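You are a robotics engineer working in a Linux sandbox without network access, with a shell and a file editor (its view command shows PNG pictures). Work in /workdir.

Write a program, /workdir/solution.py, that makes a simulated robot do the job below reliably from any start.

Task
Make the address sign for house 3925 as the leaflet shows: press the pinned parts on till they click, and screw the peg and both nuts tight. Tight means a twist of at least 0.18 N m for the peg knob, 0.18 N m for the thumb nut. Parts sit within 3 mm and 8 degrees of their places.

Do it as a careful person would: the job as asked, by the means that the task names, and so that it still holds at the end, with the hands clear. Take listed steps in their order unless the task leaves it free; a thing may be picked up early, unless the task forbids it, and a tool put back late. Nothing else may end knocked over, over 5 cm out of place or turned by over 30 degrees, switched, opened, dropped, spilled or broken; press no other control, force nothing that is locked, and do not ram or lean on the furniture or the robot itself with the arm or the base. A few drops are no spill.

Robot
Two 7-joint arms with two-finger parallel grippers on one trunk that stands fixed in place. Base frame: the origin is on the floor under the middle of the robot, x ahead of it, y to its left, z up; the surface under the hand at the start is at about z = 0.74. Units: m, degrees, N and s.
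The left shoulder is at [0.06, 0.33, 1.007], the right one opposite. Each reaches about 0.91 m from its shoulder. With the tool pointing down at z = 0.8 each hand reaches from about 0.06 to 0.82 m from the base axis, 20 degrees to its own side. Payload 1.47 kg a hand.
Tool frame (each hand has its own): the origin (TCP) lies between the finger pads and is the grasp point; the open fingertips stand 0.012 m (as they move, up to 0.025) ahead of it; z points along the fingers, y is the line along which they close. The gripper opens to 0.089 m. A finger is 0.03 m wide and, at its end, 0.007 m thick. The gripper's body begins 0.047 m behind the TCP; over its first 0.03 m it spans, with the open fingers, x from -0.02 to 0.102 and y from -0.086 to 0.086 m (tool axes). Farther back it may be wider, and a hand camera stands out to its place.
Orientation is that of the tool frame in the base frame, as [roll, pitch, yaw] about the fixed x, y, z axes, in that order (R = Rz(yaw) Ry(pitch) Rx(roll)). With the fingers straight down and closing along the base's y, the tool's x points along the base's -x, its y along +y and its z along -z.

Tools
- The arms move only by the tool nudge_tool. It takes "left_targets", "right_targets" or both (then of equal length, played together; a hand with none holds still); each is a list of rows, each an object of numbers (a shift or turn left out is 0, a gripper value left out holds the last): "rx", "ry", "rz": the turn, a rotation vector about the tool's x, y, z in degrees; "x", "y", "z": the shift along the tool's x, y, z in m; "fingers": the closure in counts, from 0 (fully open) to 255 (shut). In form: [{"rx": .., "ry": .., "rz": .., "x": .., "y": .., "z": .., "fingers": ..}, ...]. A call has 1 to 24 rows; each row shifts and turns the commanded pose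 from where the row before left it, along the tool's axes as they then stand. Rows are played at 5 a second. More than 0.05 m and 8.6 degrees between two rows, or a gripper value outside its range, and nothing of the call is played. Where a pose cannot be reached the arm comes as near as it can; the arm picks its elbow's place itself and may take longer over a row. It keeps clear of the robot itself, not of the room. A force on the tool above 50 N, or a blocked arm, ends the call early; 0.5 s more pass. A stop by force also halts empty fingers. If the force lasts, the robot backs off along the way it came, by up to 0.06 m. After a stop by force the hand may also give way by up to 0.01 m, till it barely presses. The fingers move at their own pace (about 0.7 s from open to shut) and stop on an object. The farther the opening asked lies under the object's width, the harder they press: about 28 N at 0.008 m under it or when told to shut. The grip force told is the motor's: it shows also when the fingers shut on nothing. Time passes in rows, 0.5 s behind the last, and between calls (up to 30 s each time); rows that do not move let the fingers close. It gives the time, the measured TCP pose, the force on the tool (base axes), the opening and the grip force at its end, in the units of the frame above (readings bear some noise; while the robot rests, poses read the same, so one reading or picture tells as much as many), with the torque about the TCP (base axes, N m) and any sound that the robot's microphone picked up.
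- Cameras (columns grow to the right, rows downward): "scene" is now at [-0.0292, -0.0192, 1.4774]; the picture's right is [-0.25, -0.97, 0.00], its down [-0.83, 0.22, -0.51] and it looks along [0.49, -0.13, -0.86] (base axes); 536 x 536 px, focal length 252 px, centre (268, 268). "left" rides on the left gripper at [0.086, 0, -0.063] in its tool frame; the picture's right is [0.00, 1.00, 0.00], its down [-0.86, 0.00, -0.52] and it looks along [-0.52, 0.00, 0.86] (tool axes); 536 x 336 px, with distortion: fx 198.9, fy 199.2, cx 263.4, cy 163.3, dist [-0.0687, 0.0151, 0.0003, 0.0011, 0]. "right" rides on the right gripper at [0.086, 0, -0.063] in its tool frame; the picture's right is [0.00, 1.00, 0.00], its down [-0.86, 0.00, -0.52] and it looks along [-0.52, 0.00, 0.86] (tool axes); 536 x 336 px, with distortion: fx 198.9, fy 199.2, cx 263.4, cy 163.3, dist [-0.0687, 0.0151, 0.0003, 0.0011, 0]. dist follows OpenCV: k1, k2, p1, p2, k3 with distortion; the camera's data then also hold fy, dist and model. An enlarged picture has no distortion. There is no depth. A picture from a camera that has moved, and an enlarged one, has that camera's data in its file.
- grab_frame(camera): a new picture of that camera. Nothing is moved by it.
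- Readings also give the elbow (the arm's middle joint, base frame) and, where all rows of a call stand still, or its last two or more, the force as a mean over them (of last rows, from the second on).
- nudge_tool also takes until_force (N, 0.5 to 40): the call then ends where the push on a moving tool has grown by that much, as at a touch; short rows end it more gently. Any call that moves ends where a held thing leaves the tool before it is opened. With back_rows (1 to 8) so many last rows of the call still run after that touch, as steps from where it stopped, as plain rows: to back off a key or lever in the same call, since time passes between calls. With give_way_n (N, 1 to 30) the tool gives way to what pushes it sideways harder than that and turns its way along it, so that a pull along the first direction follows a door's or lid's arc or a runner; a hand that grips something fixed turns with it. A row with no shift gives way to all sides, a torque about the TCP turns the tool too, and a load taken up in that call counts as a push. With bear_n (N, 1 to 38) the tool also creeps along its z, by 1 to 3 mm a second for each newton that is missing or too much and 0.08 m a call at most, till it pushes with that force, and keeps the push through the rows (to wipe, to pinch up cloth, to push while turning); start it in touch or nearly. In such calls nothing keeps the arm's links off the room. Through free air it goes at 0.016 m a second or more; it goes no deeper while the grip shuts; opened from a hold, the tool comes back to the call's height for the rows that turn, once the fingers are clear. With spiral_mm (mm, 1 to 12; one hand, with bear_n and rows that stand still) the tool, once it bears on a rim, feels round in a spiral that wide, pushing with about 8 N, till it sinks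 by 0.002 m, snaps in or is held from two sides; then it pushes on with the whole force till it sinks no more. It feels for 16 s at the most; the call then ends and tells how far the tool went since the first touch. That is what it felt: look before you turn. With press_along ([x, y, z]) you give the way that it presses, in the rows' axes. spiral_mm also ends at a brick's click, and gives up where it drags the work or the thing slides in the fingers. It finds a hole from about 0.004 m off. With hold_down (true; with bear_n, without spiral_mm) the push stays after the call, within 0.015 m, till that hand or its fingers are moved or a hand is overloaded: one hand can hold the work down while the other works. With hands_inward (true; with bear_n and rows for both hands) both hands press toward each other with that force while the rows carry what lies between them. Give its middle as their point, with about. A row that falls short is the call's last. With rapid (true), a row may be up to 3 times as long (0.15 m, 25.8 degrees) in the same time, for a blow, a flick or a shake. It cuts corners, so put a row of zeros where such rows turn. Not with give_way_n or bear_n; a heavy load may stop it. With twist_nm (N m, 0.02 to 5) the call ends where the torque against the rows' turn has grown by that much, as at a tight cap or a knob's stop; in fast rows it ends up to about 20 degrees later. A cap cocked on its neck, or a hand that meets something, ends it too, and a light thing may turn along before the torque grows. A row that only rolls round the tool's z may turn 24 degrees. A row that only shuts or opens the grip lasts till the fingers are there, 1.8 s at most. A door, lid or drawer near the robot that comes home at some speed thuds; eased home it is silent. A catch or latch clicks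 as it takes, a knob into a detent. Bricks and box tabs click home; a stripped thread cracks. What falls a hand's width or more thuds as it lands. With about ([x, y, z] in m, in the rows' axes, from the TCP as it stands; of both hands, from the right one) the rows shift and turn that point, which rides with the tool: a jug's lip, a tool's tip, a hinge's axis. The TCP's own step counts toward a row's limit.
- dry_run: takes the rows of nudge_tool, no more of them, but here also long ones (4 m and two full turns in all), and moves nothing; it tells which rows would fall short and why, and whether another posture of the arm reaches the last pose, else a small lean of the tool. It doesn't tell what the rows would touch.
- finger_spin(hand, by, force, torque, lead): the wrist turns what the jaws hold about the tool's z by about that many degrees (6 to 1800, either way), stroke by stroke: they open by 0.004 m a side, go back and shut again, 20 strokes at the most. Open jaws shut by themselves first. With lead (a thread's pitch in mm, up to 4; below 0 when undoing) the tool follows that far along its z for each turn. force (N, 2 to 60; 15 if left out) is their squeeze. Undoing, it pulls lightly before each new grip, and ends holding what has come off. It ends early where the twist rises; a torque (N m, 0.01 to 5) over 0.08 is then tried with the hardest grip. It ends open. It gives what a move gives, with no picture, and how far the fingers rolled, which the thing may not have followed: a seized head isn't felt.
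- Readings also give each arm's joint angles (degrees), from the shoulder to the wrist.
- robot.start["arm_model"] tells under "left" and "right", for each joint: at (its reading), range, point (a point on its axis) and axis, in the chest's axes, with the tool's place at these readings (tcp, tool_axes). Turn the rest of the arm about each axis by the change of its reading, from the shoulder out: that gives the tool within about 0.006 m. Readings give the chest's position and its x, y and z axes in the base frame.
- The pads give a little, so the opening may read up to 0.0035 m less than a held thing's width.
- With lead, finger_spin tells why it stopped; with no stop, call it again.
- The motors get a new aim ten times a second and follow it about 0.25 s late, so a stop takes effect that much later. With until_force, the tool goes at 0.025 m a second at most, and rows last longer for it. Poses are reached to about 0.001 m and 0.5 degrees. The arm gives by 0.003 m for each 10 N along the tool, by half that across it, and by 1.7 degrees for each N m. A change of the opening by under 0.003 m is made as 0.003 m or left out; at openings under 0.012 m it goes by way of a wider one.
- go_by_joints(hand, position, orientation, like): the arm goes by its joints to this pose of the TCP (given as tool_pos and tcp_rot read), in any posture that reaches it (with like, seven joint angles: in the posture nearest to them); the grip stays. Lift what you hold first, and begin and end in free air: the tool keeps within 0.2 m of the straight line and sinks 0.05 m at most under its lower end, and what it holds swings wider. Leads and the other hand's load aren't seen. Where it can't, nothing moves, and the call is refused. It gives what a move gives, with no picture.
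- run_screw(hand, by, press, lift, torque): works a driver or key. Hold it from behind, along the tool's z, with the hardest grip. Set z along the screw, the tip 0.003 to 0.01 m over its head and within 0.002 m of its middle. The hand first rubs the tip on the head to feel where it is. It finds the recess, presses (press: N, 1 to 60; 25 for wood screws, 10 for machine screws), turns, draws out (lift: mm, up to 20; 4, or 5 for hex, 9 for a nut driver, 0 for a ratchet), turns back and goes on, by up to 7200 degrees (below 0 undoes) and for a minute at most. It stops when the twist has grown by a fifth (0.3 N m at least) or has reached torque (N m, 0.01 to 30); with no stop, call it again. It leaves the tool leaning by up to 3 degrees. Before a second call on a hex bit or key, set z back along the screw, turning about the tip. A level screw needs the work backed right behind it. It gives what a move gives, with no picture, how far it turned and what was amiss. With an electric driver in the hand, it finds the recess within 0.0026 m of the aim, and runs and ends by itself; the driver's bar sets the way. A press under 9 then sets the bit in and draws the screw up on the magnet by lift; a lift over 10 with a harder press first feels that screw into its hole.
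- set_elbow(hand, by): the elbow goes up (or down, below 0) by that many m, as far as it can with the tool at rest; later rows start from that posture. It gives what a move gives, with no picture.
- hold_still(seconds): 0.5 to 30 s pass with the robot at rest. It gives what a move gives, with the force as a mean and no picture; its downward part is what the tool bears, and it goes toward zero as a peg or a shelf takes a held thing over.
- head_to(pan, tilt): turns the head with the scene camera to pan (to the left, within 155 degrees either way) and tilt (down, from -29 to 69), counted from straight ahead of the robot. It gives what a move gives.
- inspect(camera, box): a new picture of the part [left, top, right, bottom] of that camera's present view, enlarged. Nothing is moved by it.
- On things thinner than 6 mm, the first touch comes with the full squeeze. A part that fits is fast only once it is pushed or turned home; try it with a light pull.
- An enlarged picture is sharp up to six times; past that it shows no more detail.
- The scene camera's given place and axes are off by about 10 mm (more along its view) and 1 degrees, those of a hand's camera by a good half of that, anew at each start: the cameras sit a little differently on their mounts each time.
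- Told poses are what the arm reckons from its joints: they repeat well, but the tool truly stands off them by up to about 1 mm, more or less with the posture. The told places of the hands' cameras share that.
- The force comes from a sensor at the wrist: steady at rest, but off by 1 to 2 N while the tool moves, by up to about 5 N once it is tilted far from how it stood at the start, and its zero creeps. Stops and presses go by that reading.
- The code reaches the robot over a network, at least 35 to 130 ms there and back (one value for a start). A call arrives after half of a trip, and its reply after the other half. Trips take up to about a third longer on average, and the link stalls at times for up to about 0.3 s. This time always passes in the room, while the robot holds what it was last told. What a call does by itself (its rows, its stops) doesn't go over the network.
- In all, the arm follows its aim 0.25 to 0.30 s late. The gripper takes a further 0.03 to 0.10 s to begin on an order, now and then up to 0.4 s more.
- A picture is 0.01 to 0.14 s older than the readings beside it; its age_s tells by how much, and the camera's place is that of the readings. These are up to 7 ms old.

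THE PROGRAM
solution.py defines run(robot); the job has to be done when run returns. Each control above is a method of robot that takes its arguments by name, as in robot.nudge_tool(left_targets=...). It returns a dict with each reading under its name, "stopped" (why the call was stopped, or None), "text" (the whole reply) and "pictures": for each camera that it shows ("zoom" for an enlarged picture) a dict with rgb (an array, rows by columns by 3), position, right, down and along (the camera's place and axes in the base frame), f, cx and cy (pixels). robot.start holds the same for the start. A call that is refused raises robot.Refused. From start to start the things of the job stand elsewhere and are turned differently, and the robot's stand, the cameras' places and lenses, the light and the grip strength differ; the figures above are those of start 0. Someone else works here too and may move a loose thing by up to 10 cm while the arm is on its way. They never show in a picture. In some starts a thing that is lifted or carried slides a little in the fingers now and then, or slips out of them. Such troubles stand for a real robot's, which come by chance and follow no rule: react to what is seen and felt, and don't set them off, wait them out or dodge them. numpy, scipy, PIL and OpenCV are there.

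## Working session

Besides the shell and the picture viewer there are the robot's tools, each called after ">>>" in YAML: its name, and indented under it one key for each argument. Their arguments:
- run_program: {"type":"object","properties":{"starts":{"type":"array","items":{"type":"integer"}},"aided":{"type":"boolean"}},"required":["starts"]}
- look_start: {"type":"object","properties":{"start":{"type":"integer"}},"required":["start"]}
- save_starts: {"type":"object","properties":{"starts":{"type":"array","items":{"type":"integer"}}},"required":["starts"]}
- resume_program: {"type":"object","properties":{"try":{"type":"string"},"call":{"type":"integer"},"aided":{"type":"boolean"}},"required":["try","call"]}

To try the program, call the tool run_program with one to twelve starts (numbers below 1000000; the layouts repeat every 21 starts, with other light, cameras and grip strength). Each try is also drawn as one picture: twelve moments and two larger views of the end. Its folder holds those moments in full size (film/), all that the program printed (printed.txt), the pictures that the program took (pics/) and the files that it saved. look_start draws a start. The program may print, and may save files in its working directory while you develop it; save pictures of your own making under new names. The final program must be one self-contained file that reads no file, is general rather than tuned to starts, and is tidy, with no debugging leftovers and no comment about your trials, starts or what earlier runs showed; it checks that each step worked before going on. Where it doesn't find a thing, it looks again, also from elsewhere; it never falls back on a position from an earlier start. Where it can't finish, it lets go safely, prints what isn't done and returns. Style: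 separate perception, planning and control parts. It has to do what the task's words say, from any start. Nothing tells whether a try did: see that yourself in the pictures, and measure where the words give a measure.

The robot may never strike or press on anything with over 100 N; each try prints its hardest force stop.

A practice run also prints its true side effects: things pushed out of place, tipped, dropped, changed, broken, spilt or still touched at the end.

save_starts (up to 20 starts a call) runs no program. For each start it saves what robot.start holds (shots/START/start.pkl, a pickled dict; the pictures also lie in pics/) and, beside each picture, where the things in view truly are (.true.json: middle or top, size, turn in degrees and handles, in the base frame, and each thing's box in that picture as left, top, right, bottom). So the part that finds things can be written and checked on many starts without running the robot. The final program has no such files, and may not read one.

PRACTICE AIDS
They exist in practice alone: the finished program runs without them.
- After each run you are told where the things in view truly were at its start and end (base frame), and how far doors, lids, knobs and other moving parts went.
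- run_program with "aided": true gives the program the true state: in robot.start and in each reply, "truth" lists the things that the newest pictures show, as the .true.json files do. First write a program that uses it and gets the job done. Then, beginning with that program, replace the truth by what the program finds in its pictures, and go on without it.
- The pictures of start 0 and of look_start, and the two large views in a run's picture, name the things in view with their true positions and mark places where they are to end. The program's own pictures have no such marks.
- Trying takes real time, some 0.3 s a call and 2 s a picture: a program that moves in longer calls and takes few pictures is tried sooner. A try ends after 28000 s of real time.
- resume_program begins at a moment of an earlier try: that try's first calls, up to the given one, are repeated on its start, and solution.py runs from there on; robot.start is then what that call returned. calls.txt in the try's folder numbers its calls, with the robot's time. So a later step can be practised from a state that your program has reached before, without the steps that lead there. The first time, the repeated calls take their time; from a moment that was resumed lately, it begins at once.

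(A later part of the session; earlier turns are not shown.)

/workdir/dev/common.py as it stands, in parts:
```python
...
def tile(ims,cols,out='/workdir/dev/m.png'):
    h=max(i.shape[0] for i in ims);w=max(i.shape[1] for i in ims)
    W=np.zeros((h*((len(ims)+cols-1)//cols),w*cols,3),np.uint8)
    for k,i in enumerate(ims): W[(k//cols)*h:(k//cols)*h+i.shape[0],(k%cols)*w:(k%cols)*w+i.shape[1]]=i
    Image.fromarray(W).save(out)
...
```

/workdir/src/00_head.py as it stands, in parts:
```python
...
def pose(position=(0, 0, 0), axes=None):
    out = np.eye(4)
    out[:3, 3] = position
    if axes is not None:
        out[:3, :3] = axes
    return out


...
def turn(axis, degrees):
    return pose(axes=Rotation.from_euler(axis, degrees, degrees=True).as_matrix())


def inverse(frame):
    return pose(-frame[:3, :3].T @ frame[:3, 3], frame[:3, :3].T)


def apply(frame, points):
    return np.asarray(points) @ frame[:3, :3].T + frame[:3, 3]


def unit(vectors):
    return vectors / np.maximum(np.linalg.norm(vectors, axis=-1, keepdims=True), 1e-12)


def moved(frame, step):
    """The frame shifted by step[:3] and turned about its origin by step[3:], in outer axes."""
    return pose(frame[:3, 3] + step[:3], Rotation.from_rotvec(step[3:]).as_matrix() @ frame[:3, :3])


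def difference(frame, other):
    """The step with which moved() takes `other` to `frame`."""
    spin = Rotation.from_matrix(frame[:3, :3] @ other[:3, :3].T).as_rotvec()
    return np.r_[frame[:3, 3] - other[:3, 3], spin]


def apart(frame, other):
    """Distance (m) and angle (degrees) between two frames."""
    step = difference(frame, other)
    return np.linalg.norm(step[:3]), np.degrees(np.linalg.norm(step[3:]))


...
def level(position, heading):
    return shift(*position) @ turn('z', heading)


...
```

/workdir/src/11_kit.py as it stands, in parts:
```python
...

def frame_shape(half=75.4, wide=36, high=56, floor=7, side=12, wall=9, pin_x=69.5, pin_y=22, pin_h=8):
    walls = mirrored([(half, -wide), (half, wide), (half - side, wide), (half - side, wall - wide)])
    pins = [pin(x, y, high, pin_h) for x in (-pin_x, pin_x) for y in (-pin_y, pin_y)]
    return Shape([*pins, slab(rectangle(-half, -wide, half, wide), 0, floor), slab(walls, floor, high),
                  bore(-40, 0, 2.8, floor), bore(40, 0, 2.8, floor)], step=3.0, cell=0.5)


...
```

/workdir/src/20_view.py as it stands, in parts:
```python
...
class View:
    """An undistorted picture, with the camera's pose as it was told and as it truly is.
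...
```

View /workdir/dev/m.png

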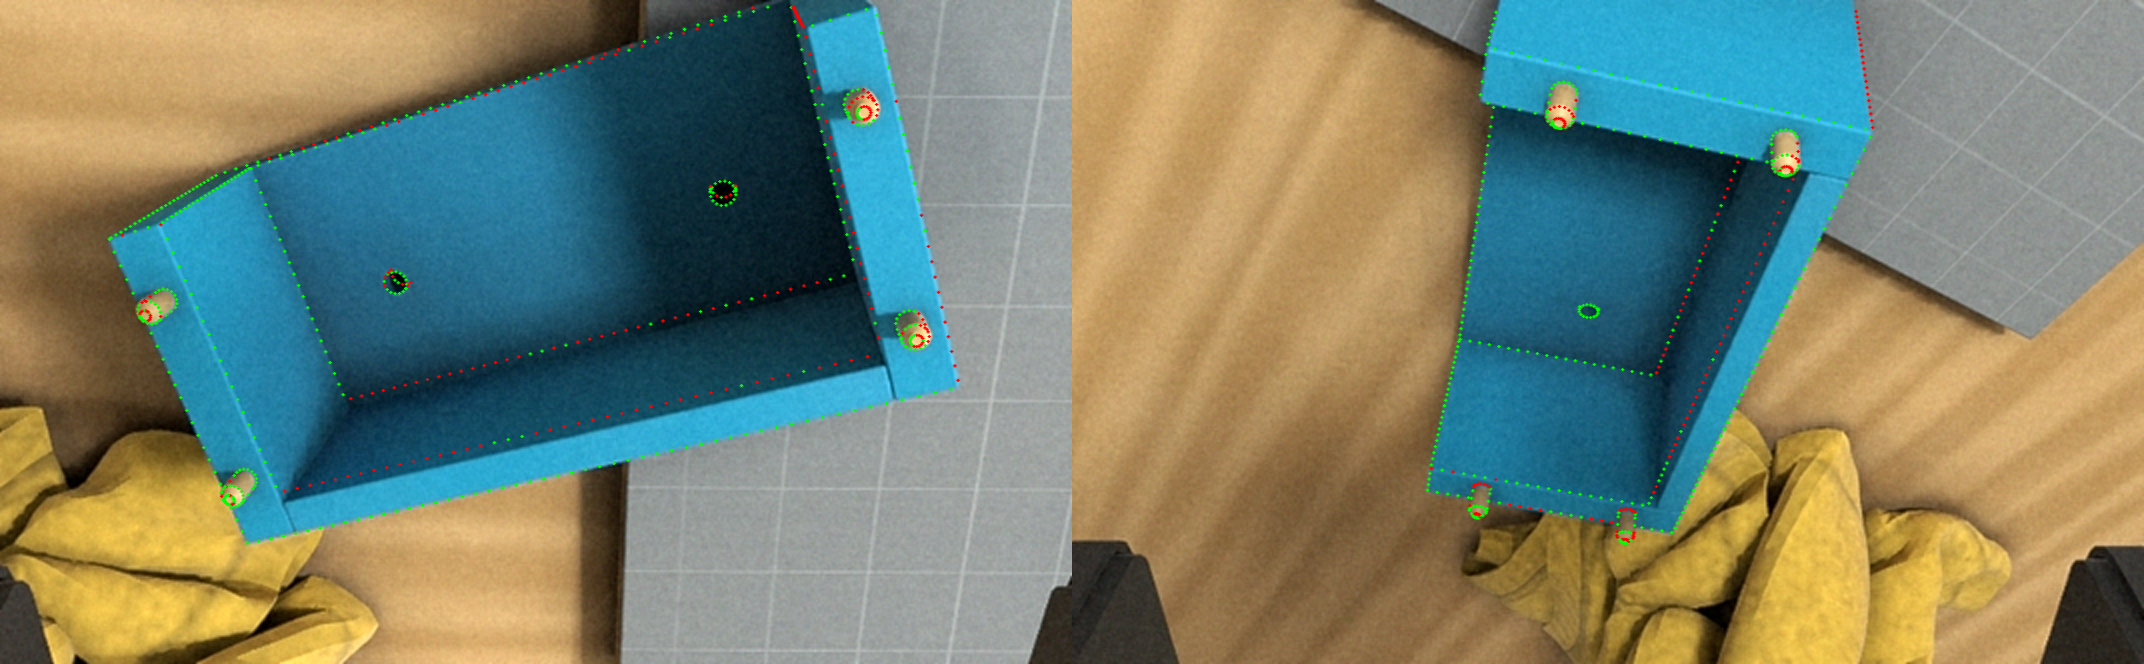

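```bash
cd /workdir/src; sed -i 's/def frame_shape(half=75.4, wide=36, high=56, floor=7, side=12, wall=9, pin_x=69.5, pin_y=22, pin_h=8)/def frame_shape(half=75.4, wide=36, high=55, floor=8, side=12, wall=8, pin_x=69.5, pin_y=21, pin_h=9)/' 11_kit.py
cat > 40_kin.py <<'E'
# ======================================================================================
# Planning
# ======================================================================================

DOWN = pose(axes=np.diag([-1.0, 1.0, -1.0]))
CAMERA_MOUNT = pose((0.0862, 0.0, -0.0632),
                    np.array([[0, 1, 0], [-0.856, 0, -0.517], [-0.517, 0, 0.856]]).T)
FULLY_OPEN = 0.0888
ROLL_LIMIT = 163.0


def pointing_down(position, heading, lean=0.0):
    """A tool pose. At heading 0 the camera is on the robot's side; a lean lifts its gaze."""
    return level(position, heading) @ turn('y', -lean) @ DOWN


def fingertips(gap):
    """How far the fingertips stand ahead of the tool's origin at that opening."""
    return np.interp(gap, [0, 0.013, 0.028, 0.041, 0.056, 0.070, FULLY_OPEN],
                     [0.0245, 0.0253, 0.0253, 0.0243, 0.0220, 0.0188, 0.0123])


def hand_boxes(gap):
    """The hand as boxes (low corner, high corner) in the tool frame; the fingers come first."""
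    half, tip = gap / 2 / MM, fingertips(gap) / MM
    finger = [((-15, half, tip - 46), (15, half + 7.3, tip)),
              ((-8.5, half, tip - 46), (8.5, half + 14.5, tip - 8.3)),
              ((-15, half - 2, tip - 58), (15, half + 24, tip - 42)),
              ((-15, half - 6, tip - 68), (15, half + 35, tip - 54)),
              ((-15, 0, -75), (15, max(half + 44, 50), tip - 63))]
    boxes = [box for (x0, y0, z0), (x1, y1, z1) in finger
             for box in (((x0, y0, z0), (x1, y1, z1)), ((x0, -y1, z0), (x1, -y0, z1)))]
    boxes += [((-33, -50, -200), (33, 50, -45)), ((-58, -20, -200), (0, 20, -74)),
              ((68, -16, -98), (108, 16, -58)), ((0, -6, -125), (80, 6, -78))]
    return np.array(boxes) * MM


class Chain:
    """The kinematics of one arm."""

    def __init__(self, start, side):
        model = start['arm_model'][side]
        chest = pose(start['chest position'], np.array(start['chest axes']).T)
        self.reference = np.array(model['at'])
        self.limits = np.array(model['range'])
        self.pivots = apply(chest, model['point'])
        self.axes = unit(np.array(model['axis']) @ chest[:3, :3].T)
        self.tool = chest @ pose(model['tcp'], np.array(model['tool_axes']).T)

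    def forward(self, joints):
        """The tool's pose, and each joint's pivot and axis."""
        turns = Rotation.from_rotvec(self.axes * (joints - self.reference)[:, None], degrees=True).as_matrix()
        frame, pivots, axes = np.eye(4), [], []
        for rotation, pivot, axis in zip(turns, self.pivots, self.axes):
            pivots.append(apply(frame, pivot))
            axes.append(frame[:3, :3] @ axis)
            frame = frame @ pose(pivot - rotation @ pivot, rotation)
        return frame @ self.tool, np.array(pivots), np.array(axes)

    def solve(self, target, roll_limit=ROLL_LIMIT):
        """Joint angles that reach the target with the elbow up and not stretched, or None."""
        offset = target[:3, 3] - self.pivots[0]
        joints = np.array([np.degrees(np.arctan2(offset[1], offset[0])) * self.axes[0, 2], 15, 0, 100, 0, 70, 0])
        low, high = self.limits.T + [[4], [-4]]
        low[3], low[6], high[6] = 28, -720, 720
        joints[6] = self.axes[6] @ self.tool[:3, 2] * np.degrees(
            difference(target, self.forward(joints)[0])[3:] @ self.forward(joints)[0][:3, 2])
        freedom = np.array([1, 1, 0.1, 1, 1, 1, 1])
        for _ in range(25):
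            tool, pivots, axes = self.forward(joints)
            error = difference(target, tool) * [1, 1, 1, 0.3, 0.3, 0.3]
            if np.linalg.norm(error) < 5e-4:
                joints[6] = (joints[6] + 180) % 360 - 180
                return joints if abs(joints[6]) <= roll_limit else None
            slopes = np.r_[np.cross(axes, tool[:3, 3] - pivots).T, 0.3 * axes.T] * freedom
            step = freedom * (slopes.T @ np.linalg.solve(slopes @ slopes.T + 1e-4 * np.eye(6), error))
            joints = np.clip(joints + np.degrees(step) * min(1, 0.5 / np.abs(step).max()), low, high)
        return None


E
cat > 60_arm.py <<'E'
# ======================================================================================
# Control
# ======================================================================================

class Setback(Exception):
    """A step did not work out; it may be tried again."""


def frame_box(picture, camera, points, margin):
    """The box round the points in a camera's plain picture."""
    local = apply(inverse(camera), points)
    flat = local[:, :2] / np.maximum(local[:, 2:], 0.02)
    k1, k2 = picture.get('dist', (0, 0))[:2]
    r2 = np.minimum(np.sum(flat ** 2, 1, keepdims=True), 2.5)
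    pixels = picture['f'] * flat * (1 + k1 * r2 + k2 * r2 ** 2) + [picture['cx'], picture['cy']]
    size = np.array(picture['rgb'].shape[1::-1])
    half = np.clip(np.max((np.ptp(pixels, axis=0) / 2 + margin) / size), 1 / 12, 1 / 2) * size
    middle = np.clip((pixels.min(0) + pixels.max(0)) / 2, half, size - half)
    return [int(value) for value in np.r_[middle - half, middle + half]]


class Arm:
    """One arm with its gripper and camera."""

    def __init__(self, robot, side):
        self.robot, self.side = robot, side
        self.chain = Chain(robot.start, side)
        self.lens = robot.start['pictures'][side]
        self.correction = np.eye(4)
        self.aim = None
        self.read(robot.start)

    def read(self, reply):
        def reading(name):
            return np.array(reply[f'{self.side}_{name}'], float)

        self.tool = pose(reading('tool_pos'), Rotation.from_euler('xyz', reading('tcp_rot'), degrees=True).as_matrix())
        self.joints, self.force = reading('joint angles'), reading('contact_force')
        self.gap, self.squeeze = float(reading('finger_gap')), float(reading('grip_force'))
        if self.aim is None or reply['stopped']:
            self.aim = self.tool
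        return reply

    def rest(self, seconds=0.5):
        return self.read(self.robot.hold_still(seconds=seconds))

    def play(self, poses, **options):
        """Moves through closely spaced poses; the reply tells whether it was stopped."""
        for first in range(0, len(poses), 24):
            rows = []
            for target in poses[first:first + 24]:
                step = inverse(self.aim) @ target
                values = np.r_[step[:3, 3], Rotation.from_matrix(step[:3, :3]).as_rotvec(degrees=True)]
                rows.append(dict(zip(('x', 'y', 'z', 'rx', 'ry', 'rz'), values.tolist())))
                self.aim = target
            reply = self.read(self.robot.nudge_tool(**{f'{self.side}_targets': rows}, **options))
            if reply['stopped']:
                break
        return reply

    def glide(self, *waypoints, stride=0.03, **options):
        """Moves along straight lines, by `stride` metres per row at most."""
        poses, start = [], self.aim
        for target in waypoints:
            distance, angle = apart(target, start)
            count = int(max(distance / stride, angle / 8.3)) + 1
            poses += [moved(start, difference(target, start) * (k + 1) / count) for k in range(count)]
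            start = target
        return self.play(poses, **options)

    def swing(self, target):
        """Goes by the joints, in free air, into the elbow-up posture for the target."""
        joints = self.chain.solve(target, 172)
        if joints is None:
            raise Setback('a pose is out of reach')
        angles = Rotation.from_matrix(target[:3, :3]).as_euler('xyz', degrees=True)
        try:
            reply = self.robot.go_by_joints(hand=self.side, position=target[:3, 3].tolist(),
                                            orientation=angles.tolist(), like=joints.tolist())
        except self.robot.Refused as refusal:
            raise Setback(f'no way to a pose: {refusal}') from refusal
        self.aim = target
        if self.read(reply)['stopped']:
            raise Setback(f"the arm was stopped: {reply['stopped']}")

    def set_gap(self, gap):
        closure = int(np.clip(round(255 * (1 - gap / (FULLY_OPEN + 0.0007))), 0, 255))
        return self.read(self.robot.nudge_tool(**{f'{self.side}_targets': [{'fingers': closure}]}))

    def look(self, points, margin=6):
        """An enlarged view of the points."""
        box = frame_box(self.lens, self.tool @ CAMERA_MOUNT @ self.correction, points, margin)
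        picture = self.robot.inspect(camera=self.side, box=box)['pictures']['zoom']
        blinds = [(self.tool, low - MM, high + MM) for low, high in hand_boxes(self.gap)[:10]]
        return View(picture, self.correction, blinds)


E
cat > /workdir/dev/build.sh <<'E'
#!/bin/bash
# usage: build.sh [extra dev file]
cd /workdir; cat src/[0-8]*.py > solution.py
if [ -n "$1" ]; then cat "$@" >> solution.py; else cat src/9*.py >> solution.py; fi
python3 -m py_compile solution.py && wc -l solution.py
E
chmod +x /workdir/dev/build.sh
cat > /workdir/dev/x_collect.py <<'E'
import pickle
def run(robot):
    data={'truth':{}, 'views':[]}
    def tr(r):
        for t in r.get('truth') or []: data['truth'][(t['name'],tuple(t['centre']))]=t
    tr(robot.start)
    b=[t for t in robot.start['truth'] if t['name'] in('project board','address plank')][0]
    px,py=b['centre'][:2]
    if b['name']=='project board': px+=0.085; py+=0.005
    data['plank']=(px,py)
    A={s:Arm(robot,s) for s in('left','right')}
    park={'left':pointing_down((0.25,0.62,1.05),180),'right':pointing_down((0.25,-0.62,1.05),180)}
    for s in A: A[s].swing(park[s])
    r=robot.head_to(pan=0,tilt=55); print(r['pictures'].keys())
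    r=robot.grab_frame(camera='scene'); tr(r); p=r['pictures']['scene']; data['views'].append(('scene','wide',p,None,None))
    cam=View(p).camera
    for dy in (-0.27,0.23):
        box=frame_box(p,cam,np.array([[px+x,py+dy+y,0.755] for x in(-.3,.12) for y in(-.33,.33)]),0)
        r=robot.inspect(camera='scene',box=box); tr(r); data['views'].append(('scene','zoom',r['pictures']['zoom'],None,None))
    for s,sg in(('left',1),('right',-1)):
        a=A[s]
        def shot(tag,box):
            a.rest(); r=robot.inspect(camera=s,box=box); tr(r); data['views'].append((s,tag,r['pictures']['zoom'],a.tool,a.gap))
        for dy in ((0.33,0.08) if sg>0 else (-0.42,-0.17)):
            try: a.swing(pointing_down((px-0.085-0.10,py+dy,1.065),180,-17)); shot('survey',[93,0,433,212])
            except Setback as e: print('survey',s,dy,e)
        X=np.array([px,py+sg*0.22,0.767])
        for h,lean in((180,-15),(90,0),(270,0),(0,5),(180-sg*45,-25)):
            T=pointing_down((0,0,0),h,lean); c=T@CAMERA_MOUNT; T[:3,3]=X-0.22*c[:3,2]-c[:3,3]
            try: a.swing(T); shot('cal',[133,62,393,223])
            except Setback as e: print('cal',s,h,e)
        a.swing(park[s])
    pickle.dump(data,open('data.pkl','wb'))
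E
/workdir/dev/build.sh /workdir/dev/x_collect.py
```

```text
686 solution.py
```

>>> run_program:
  starts: [0,8]
  aided: true

```text
start 0: the program ran to its end; ended at 62 s after 47 calls; force stops 0; side effects: none; picture: runs/009_start0/film.png
truly, at the start (base frame, m): lantern ornament middle [0.49, 0.179, 0.765], turned -90.0 degrees; hanger batten middle [0.411, 0.17, 0.76], turned -180.0 degrees; planter frame middle [0.582, -0.593, 0.784], turned 18.0 degrees; planter slat middle [0.409, -0.24, 0.759], turned -22.0 degrees; planter slat middle [0.424, -0.478, 0.759], turned 3.0 degrees; digit five middle [0.486, 0.06, 0.76], turned -90.0 degrees; digit three middle [0.486, -0.037, 0.76], turned -90.0 degrees; digit two middle [0.485, -0.134, 0.76], turned -90.0 degrees; digit nine middle [0.485, -0.231, 0.76], turned -90.0 degrees; wooden daisy middle [0.482, -0.325, 0.762], turned -90.0 degrees; wooden daisy middle [0.482, -0.405, 0.762], turned -90.0 degrees; wooden daisy middle [0.482, -0.485, 0.762], turned -90.0 degrees; peg knob middle [0.393, 0.05, 0.771], turned -49.0 degrees; thumb nut middle [0.419, -0.066, 0.764], turned 73.0 degrees; thumb nut middle [0.354, -0.032, 0.752], turned -54.0 degrees; project board middle [0.54, -0.13, 0.751], turned -90.0 degrees
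truly, at the end (base frame, m): lantern ornament middle [0.49, 0.179, 0.765], turned -90.0 degrees; hanger batten middle [0.411, 0.17, 0.76], turned -180.0 degrees; planter frame middle [0.582, -0.593, 0.784], turned 18.0 degrees; planter slat middle [0.409, -0.24, 0.759], turned -22.0 degrees; planter slat middle [0.424, -0.478, 0.759], turned 3.0 degrees; digit five middle [0.486, 0.06, 0.76], turned -90.0 degrees; digit three middle [0.486, -0.037, 0.76], turned -90.0 degrees; digit two middle [0.485, -0.134, 0.76], turned -90.0 degrees; digit nine middle [0.485, -0.231, 0.76], turned -90.0 degrees; wooden daisy middle [0.482, -0.325, 0.762], turned -90.0 degrees; wooden daisy middle [0.482, -0.405, 0.762], turned -90.0 degrees; wooden daisy middle [0.482, -0.485, 0.762], turned -90.0 degrees; peg knob middle [0.393, 0.05, 0.771], turned -49.0 degrees; thumb nut middle [0.419, -0.066, 0.764], turned 73.0 degrees; thumb nut middle [0.354, -0.032, 0.752], turned -54.0 degrees
dict_keys([])
cal right 0 a pose is out of reach

start 8: the program ran to its end; ended at 62 s after 47 calls; force stops 0; side effects: none; picture: runs/009_start8/film.png
truly, at the start (base frame, m): lantern ornament middle [0.54, 0.379, 0.765], turned -90.0 degrees; hanger batten middle [0.455, 0.415, 0.76], turned 166.0 degrees; planter frame middle [0.653, -0.361, 0.787], turned 113.0 degrees; planter slat middle [0.454, -0.054, 0.759], turned 16.0 degrees; planter slat middle [0.422, -0.319, 0.759], turned 167.0 degrees; digit five middle [0.531, 0.287, 0.76], turned 22.0 degrees; digit three middle [0.536, 0.163, 0.76], turned -90.0 degrees; digit two middle [0.535, 0.066, 0.76], turned -90.0 degrees; digit nine middle [0.549, -0.019, 0.76], turned -12.0 degrees; wooden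 daisy middle [0.532, -0.125, 0.762], turned -90.0 degrees; wooden daisy middle [0.532, -0.205, 0.762], turned -90.0 degrees; wooden daisy middle [0.524, -0.31, 0.762], turned -143.0 degrees; peg knob middle [0.407, 0.113, 0.756], turned 18.0 degrees; thumb nut middle [0.404, 0.171, 0.753], turned -78.0 degrees; thumb nut middle [0.461, 0.2, 0.764], turned -145.0 degrees; project board middle [0.59, 0.07, 0.751], turned -90.0 degrees
truly, at the end (base frame, m): lantern ornament middle [0.54, 0.379, 0.765], turned -90.0 degrees; hanger batten middle [0.455, 0.415, 0.76], turned 166.0 degrees; planter frame middle [0.653, -0.361, 0.787], turned 113.0 degrees; planter slat middle [0.454, -0.054, 0.759], turned 16.0 degrees; planter slat middle [0.422, -0.319, 0.759], turned 167.0 degrees; digit five middle [0.531, 0.287, 0.76], turned 22.0 degrees; digit three middle [0.536, 0.163, 0.76], turned -90.0 degrees; digit two middle [0.535, 0.066, 0.76], turned -90.0 degrees; digit nine middle [0.549, -0.019, 0.76], turned -12.0 degrees; wooden daisy middle [0.532, -0.125, 0.762], turned -90.0 degrees; wooden daisy middle [0.532, -0.205, 0.762], turned -90.0 degrees; wooden daisy middle [0.524, -0.31, 0.762], turned -143.0 degrees; peg knob middle [0.407, 0.113, 0.756], turned 18.0 degrees; thumb nut middle [0.404, 0.171, 0.753], turned -78.0 degrees; thumb nut middle [0.461, 0.2, 0.764], turned -145.0 degrees
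dict_keys([])
cal left 0 a pose is out of reach
```

```bash
cd /workdir; ls runs; cd dev; python3 - <<'E'
from common import *
d=pickle.load(open(sorted(glob.glob('../runs/*_start8/data.pkl'))[-1],'rb'))
tile([cv2.resize(v[2]['rgb'],None,fx=.75,fy=.75,interpolation=cv2.INTER_AREA)[:300] for v in d['views']],4)
E
```

```text
002_start0
003_start0
004_start0
005_start0
006_start0
007_start0
008_start0
009_start0
009_start8
```

View /workdir/dev/m.png

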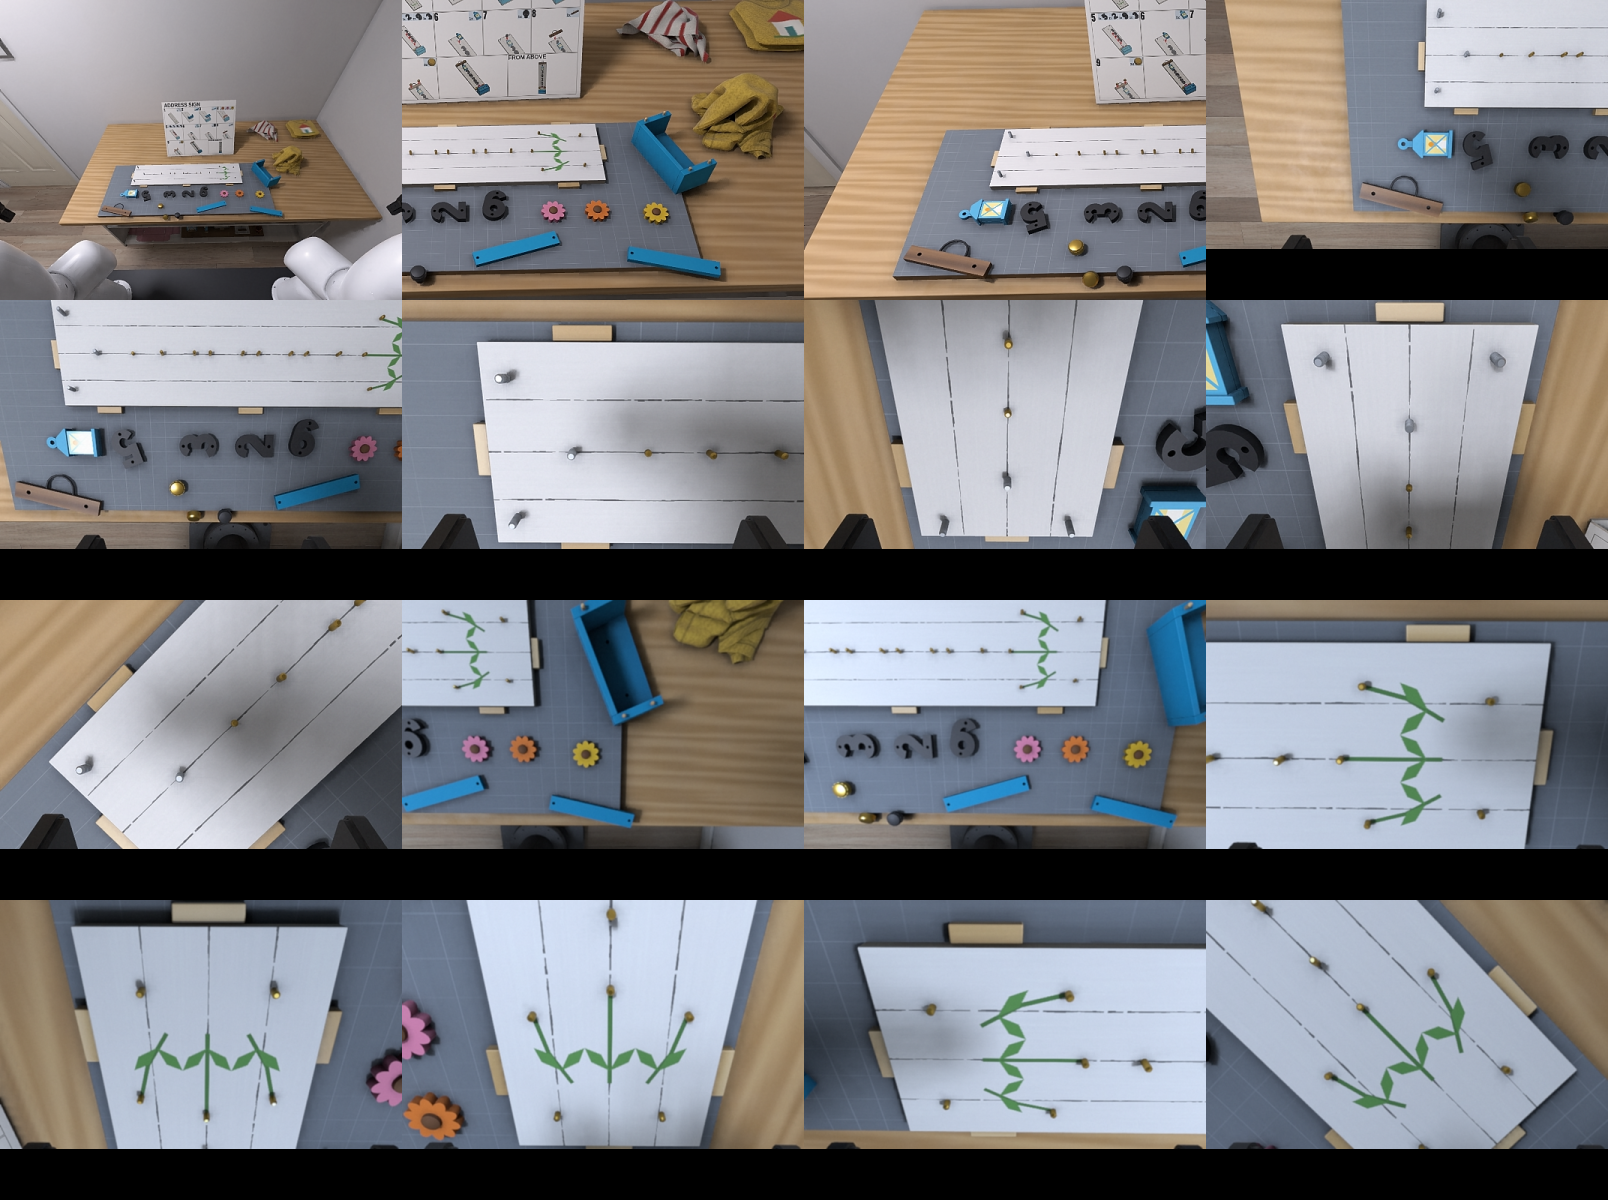

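```bash
cd /workdir; python3 - <<'E'
s=open('dev/x_collect.py').read()
s=s.replace("px-0.085-0.10,py+dy,1.065","px-0.085-0.085,py+dy,1.08")
s=s.replace("        a.swing(park[s])\n    pickle","""        for t in list(data['truth'].values()):
            if 'foot_top_z' in t and t['name'] not in('project board','address plank') and 'shirt' not in t['name'] and 'towel' not in t['name'] and (t['foot_top_z'][0]<0.754 or t['name']=='planter frame') and (t['centre'][1]>0)==(sg>0):
                X=np.array(t['centre'])
                for h in (180,90,270):
                    T=pointing_down(X+[0,0,0.12 if t['name']!='planter frame' else 0.14],h)
                    w=0.1 if t['name']=='planter frame' else 0.04
                    try:
                        a.swing(T); shot('close:'+t['name'],frame_box(a.lens,T@CAMERA_MOUNT,X+np.array([[w,w,0],[-w,-w,0],[w,-w,0],[-w,w,0]]),4))
                    except Setback as e: print('close',s,h,e)
        a.swing(park[s])
    pickle""")
s=s.replace("; print(r['pictures'].keys())","").replace("print('cal',s,h,e)","pass")
open('dev/x_collect.py','w').write(s)
E
dev/build.sh dev/x_collect.py
```

```text
695 solution.py
```

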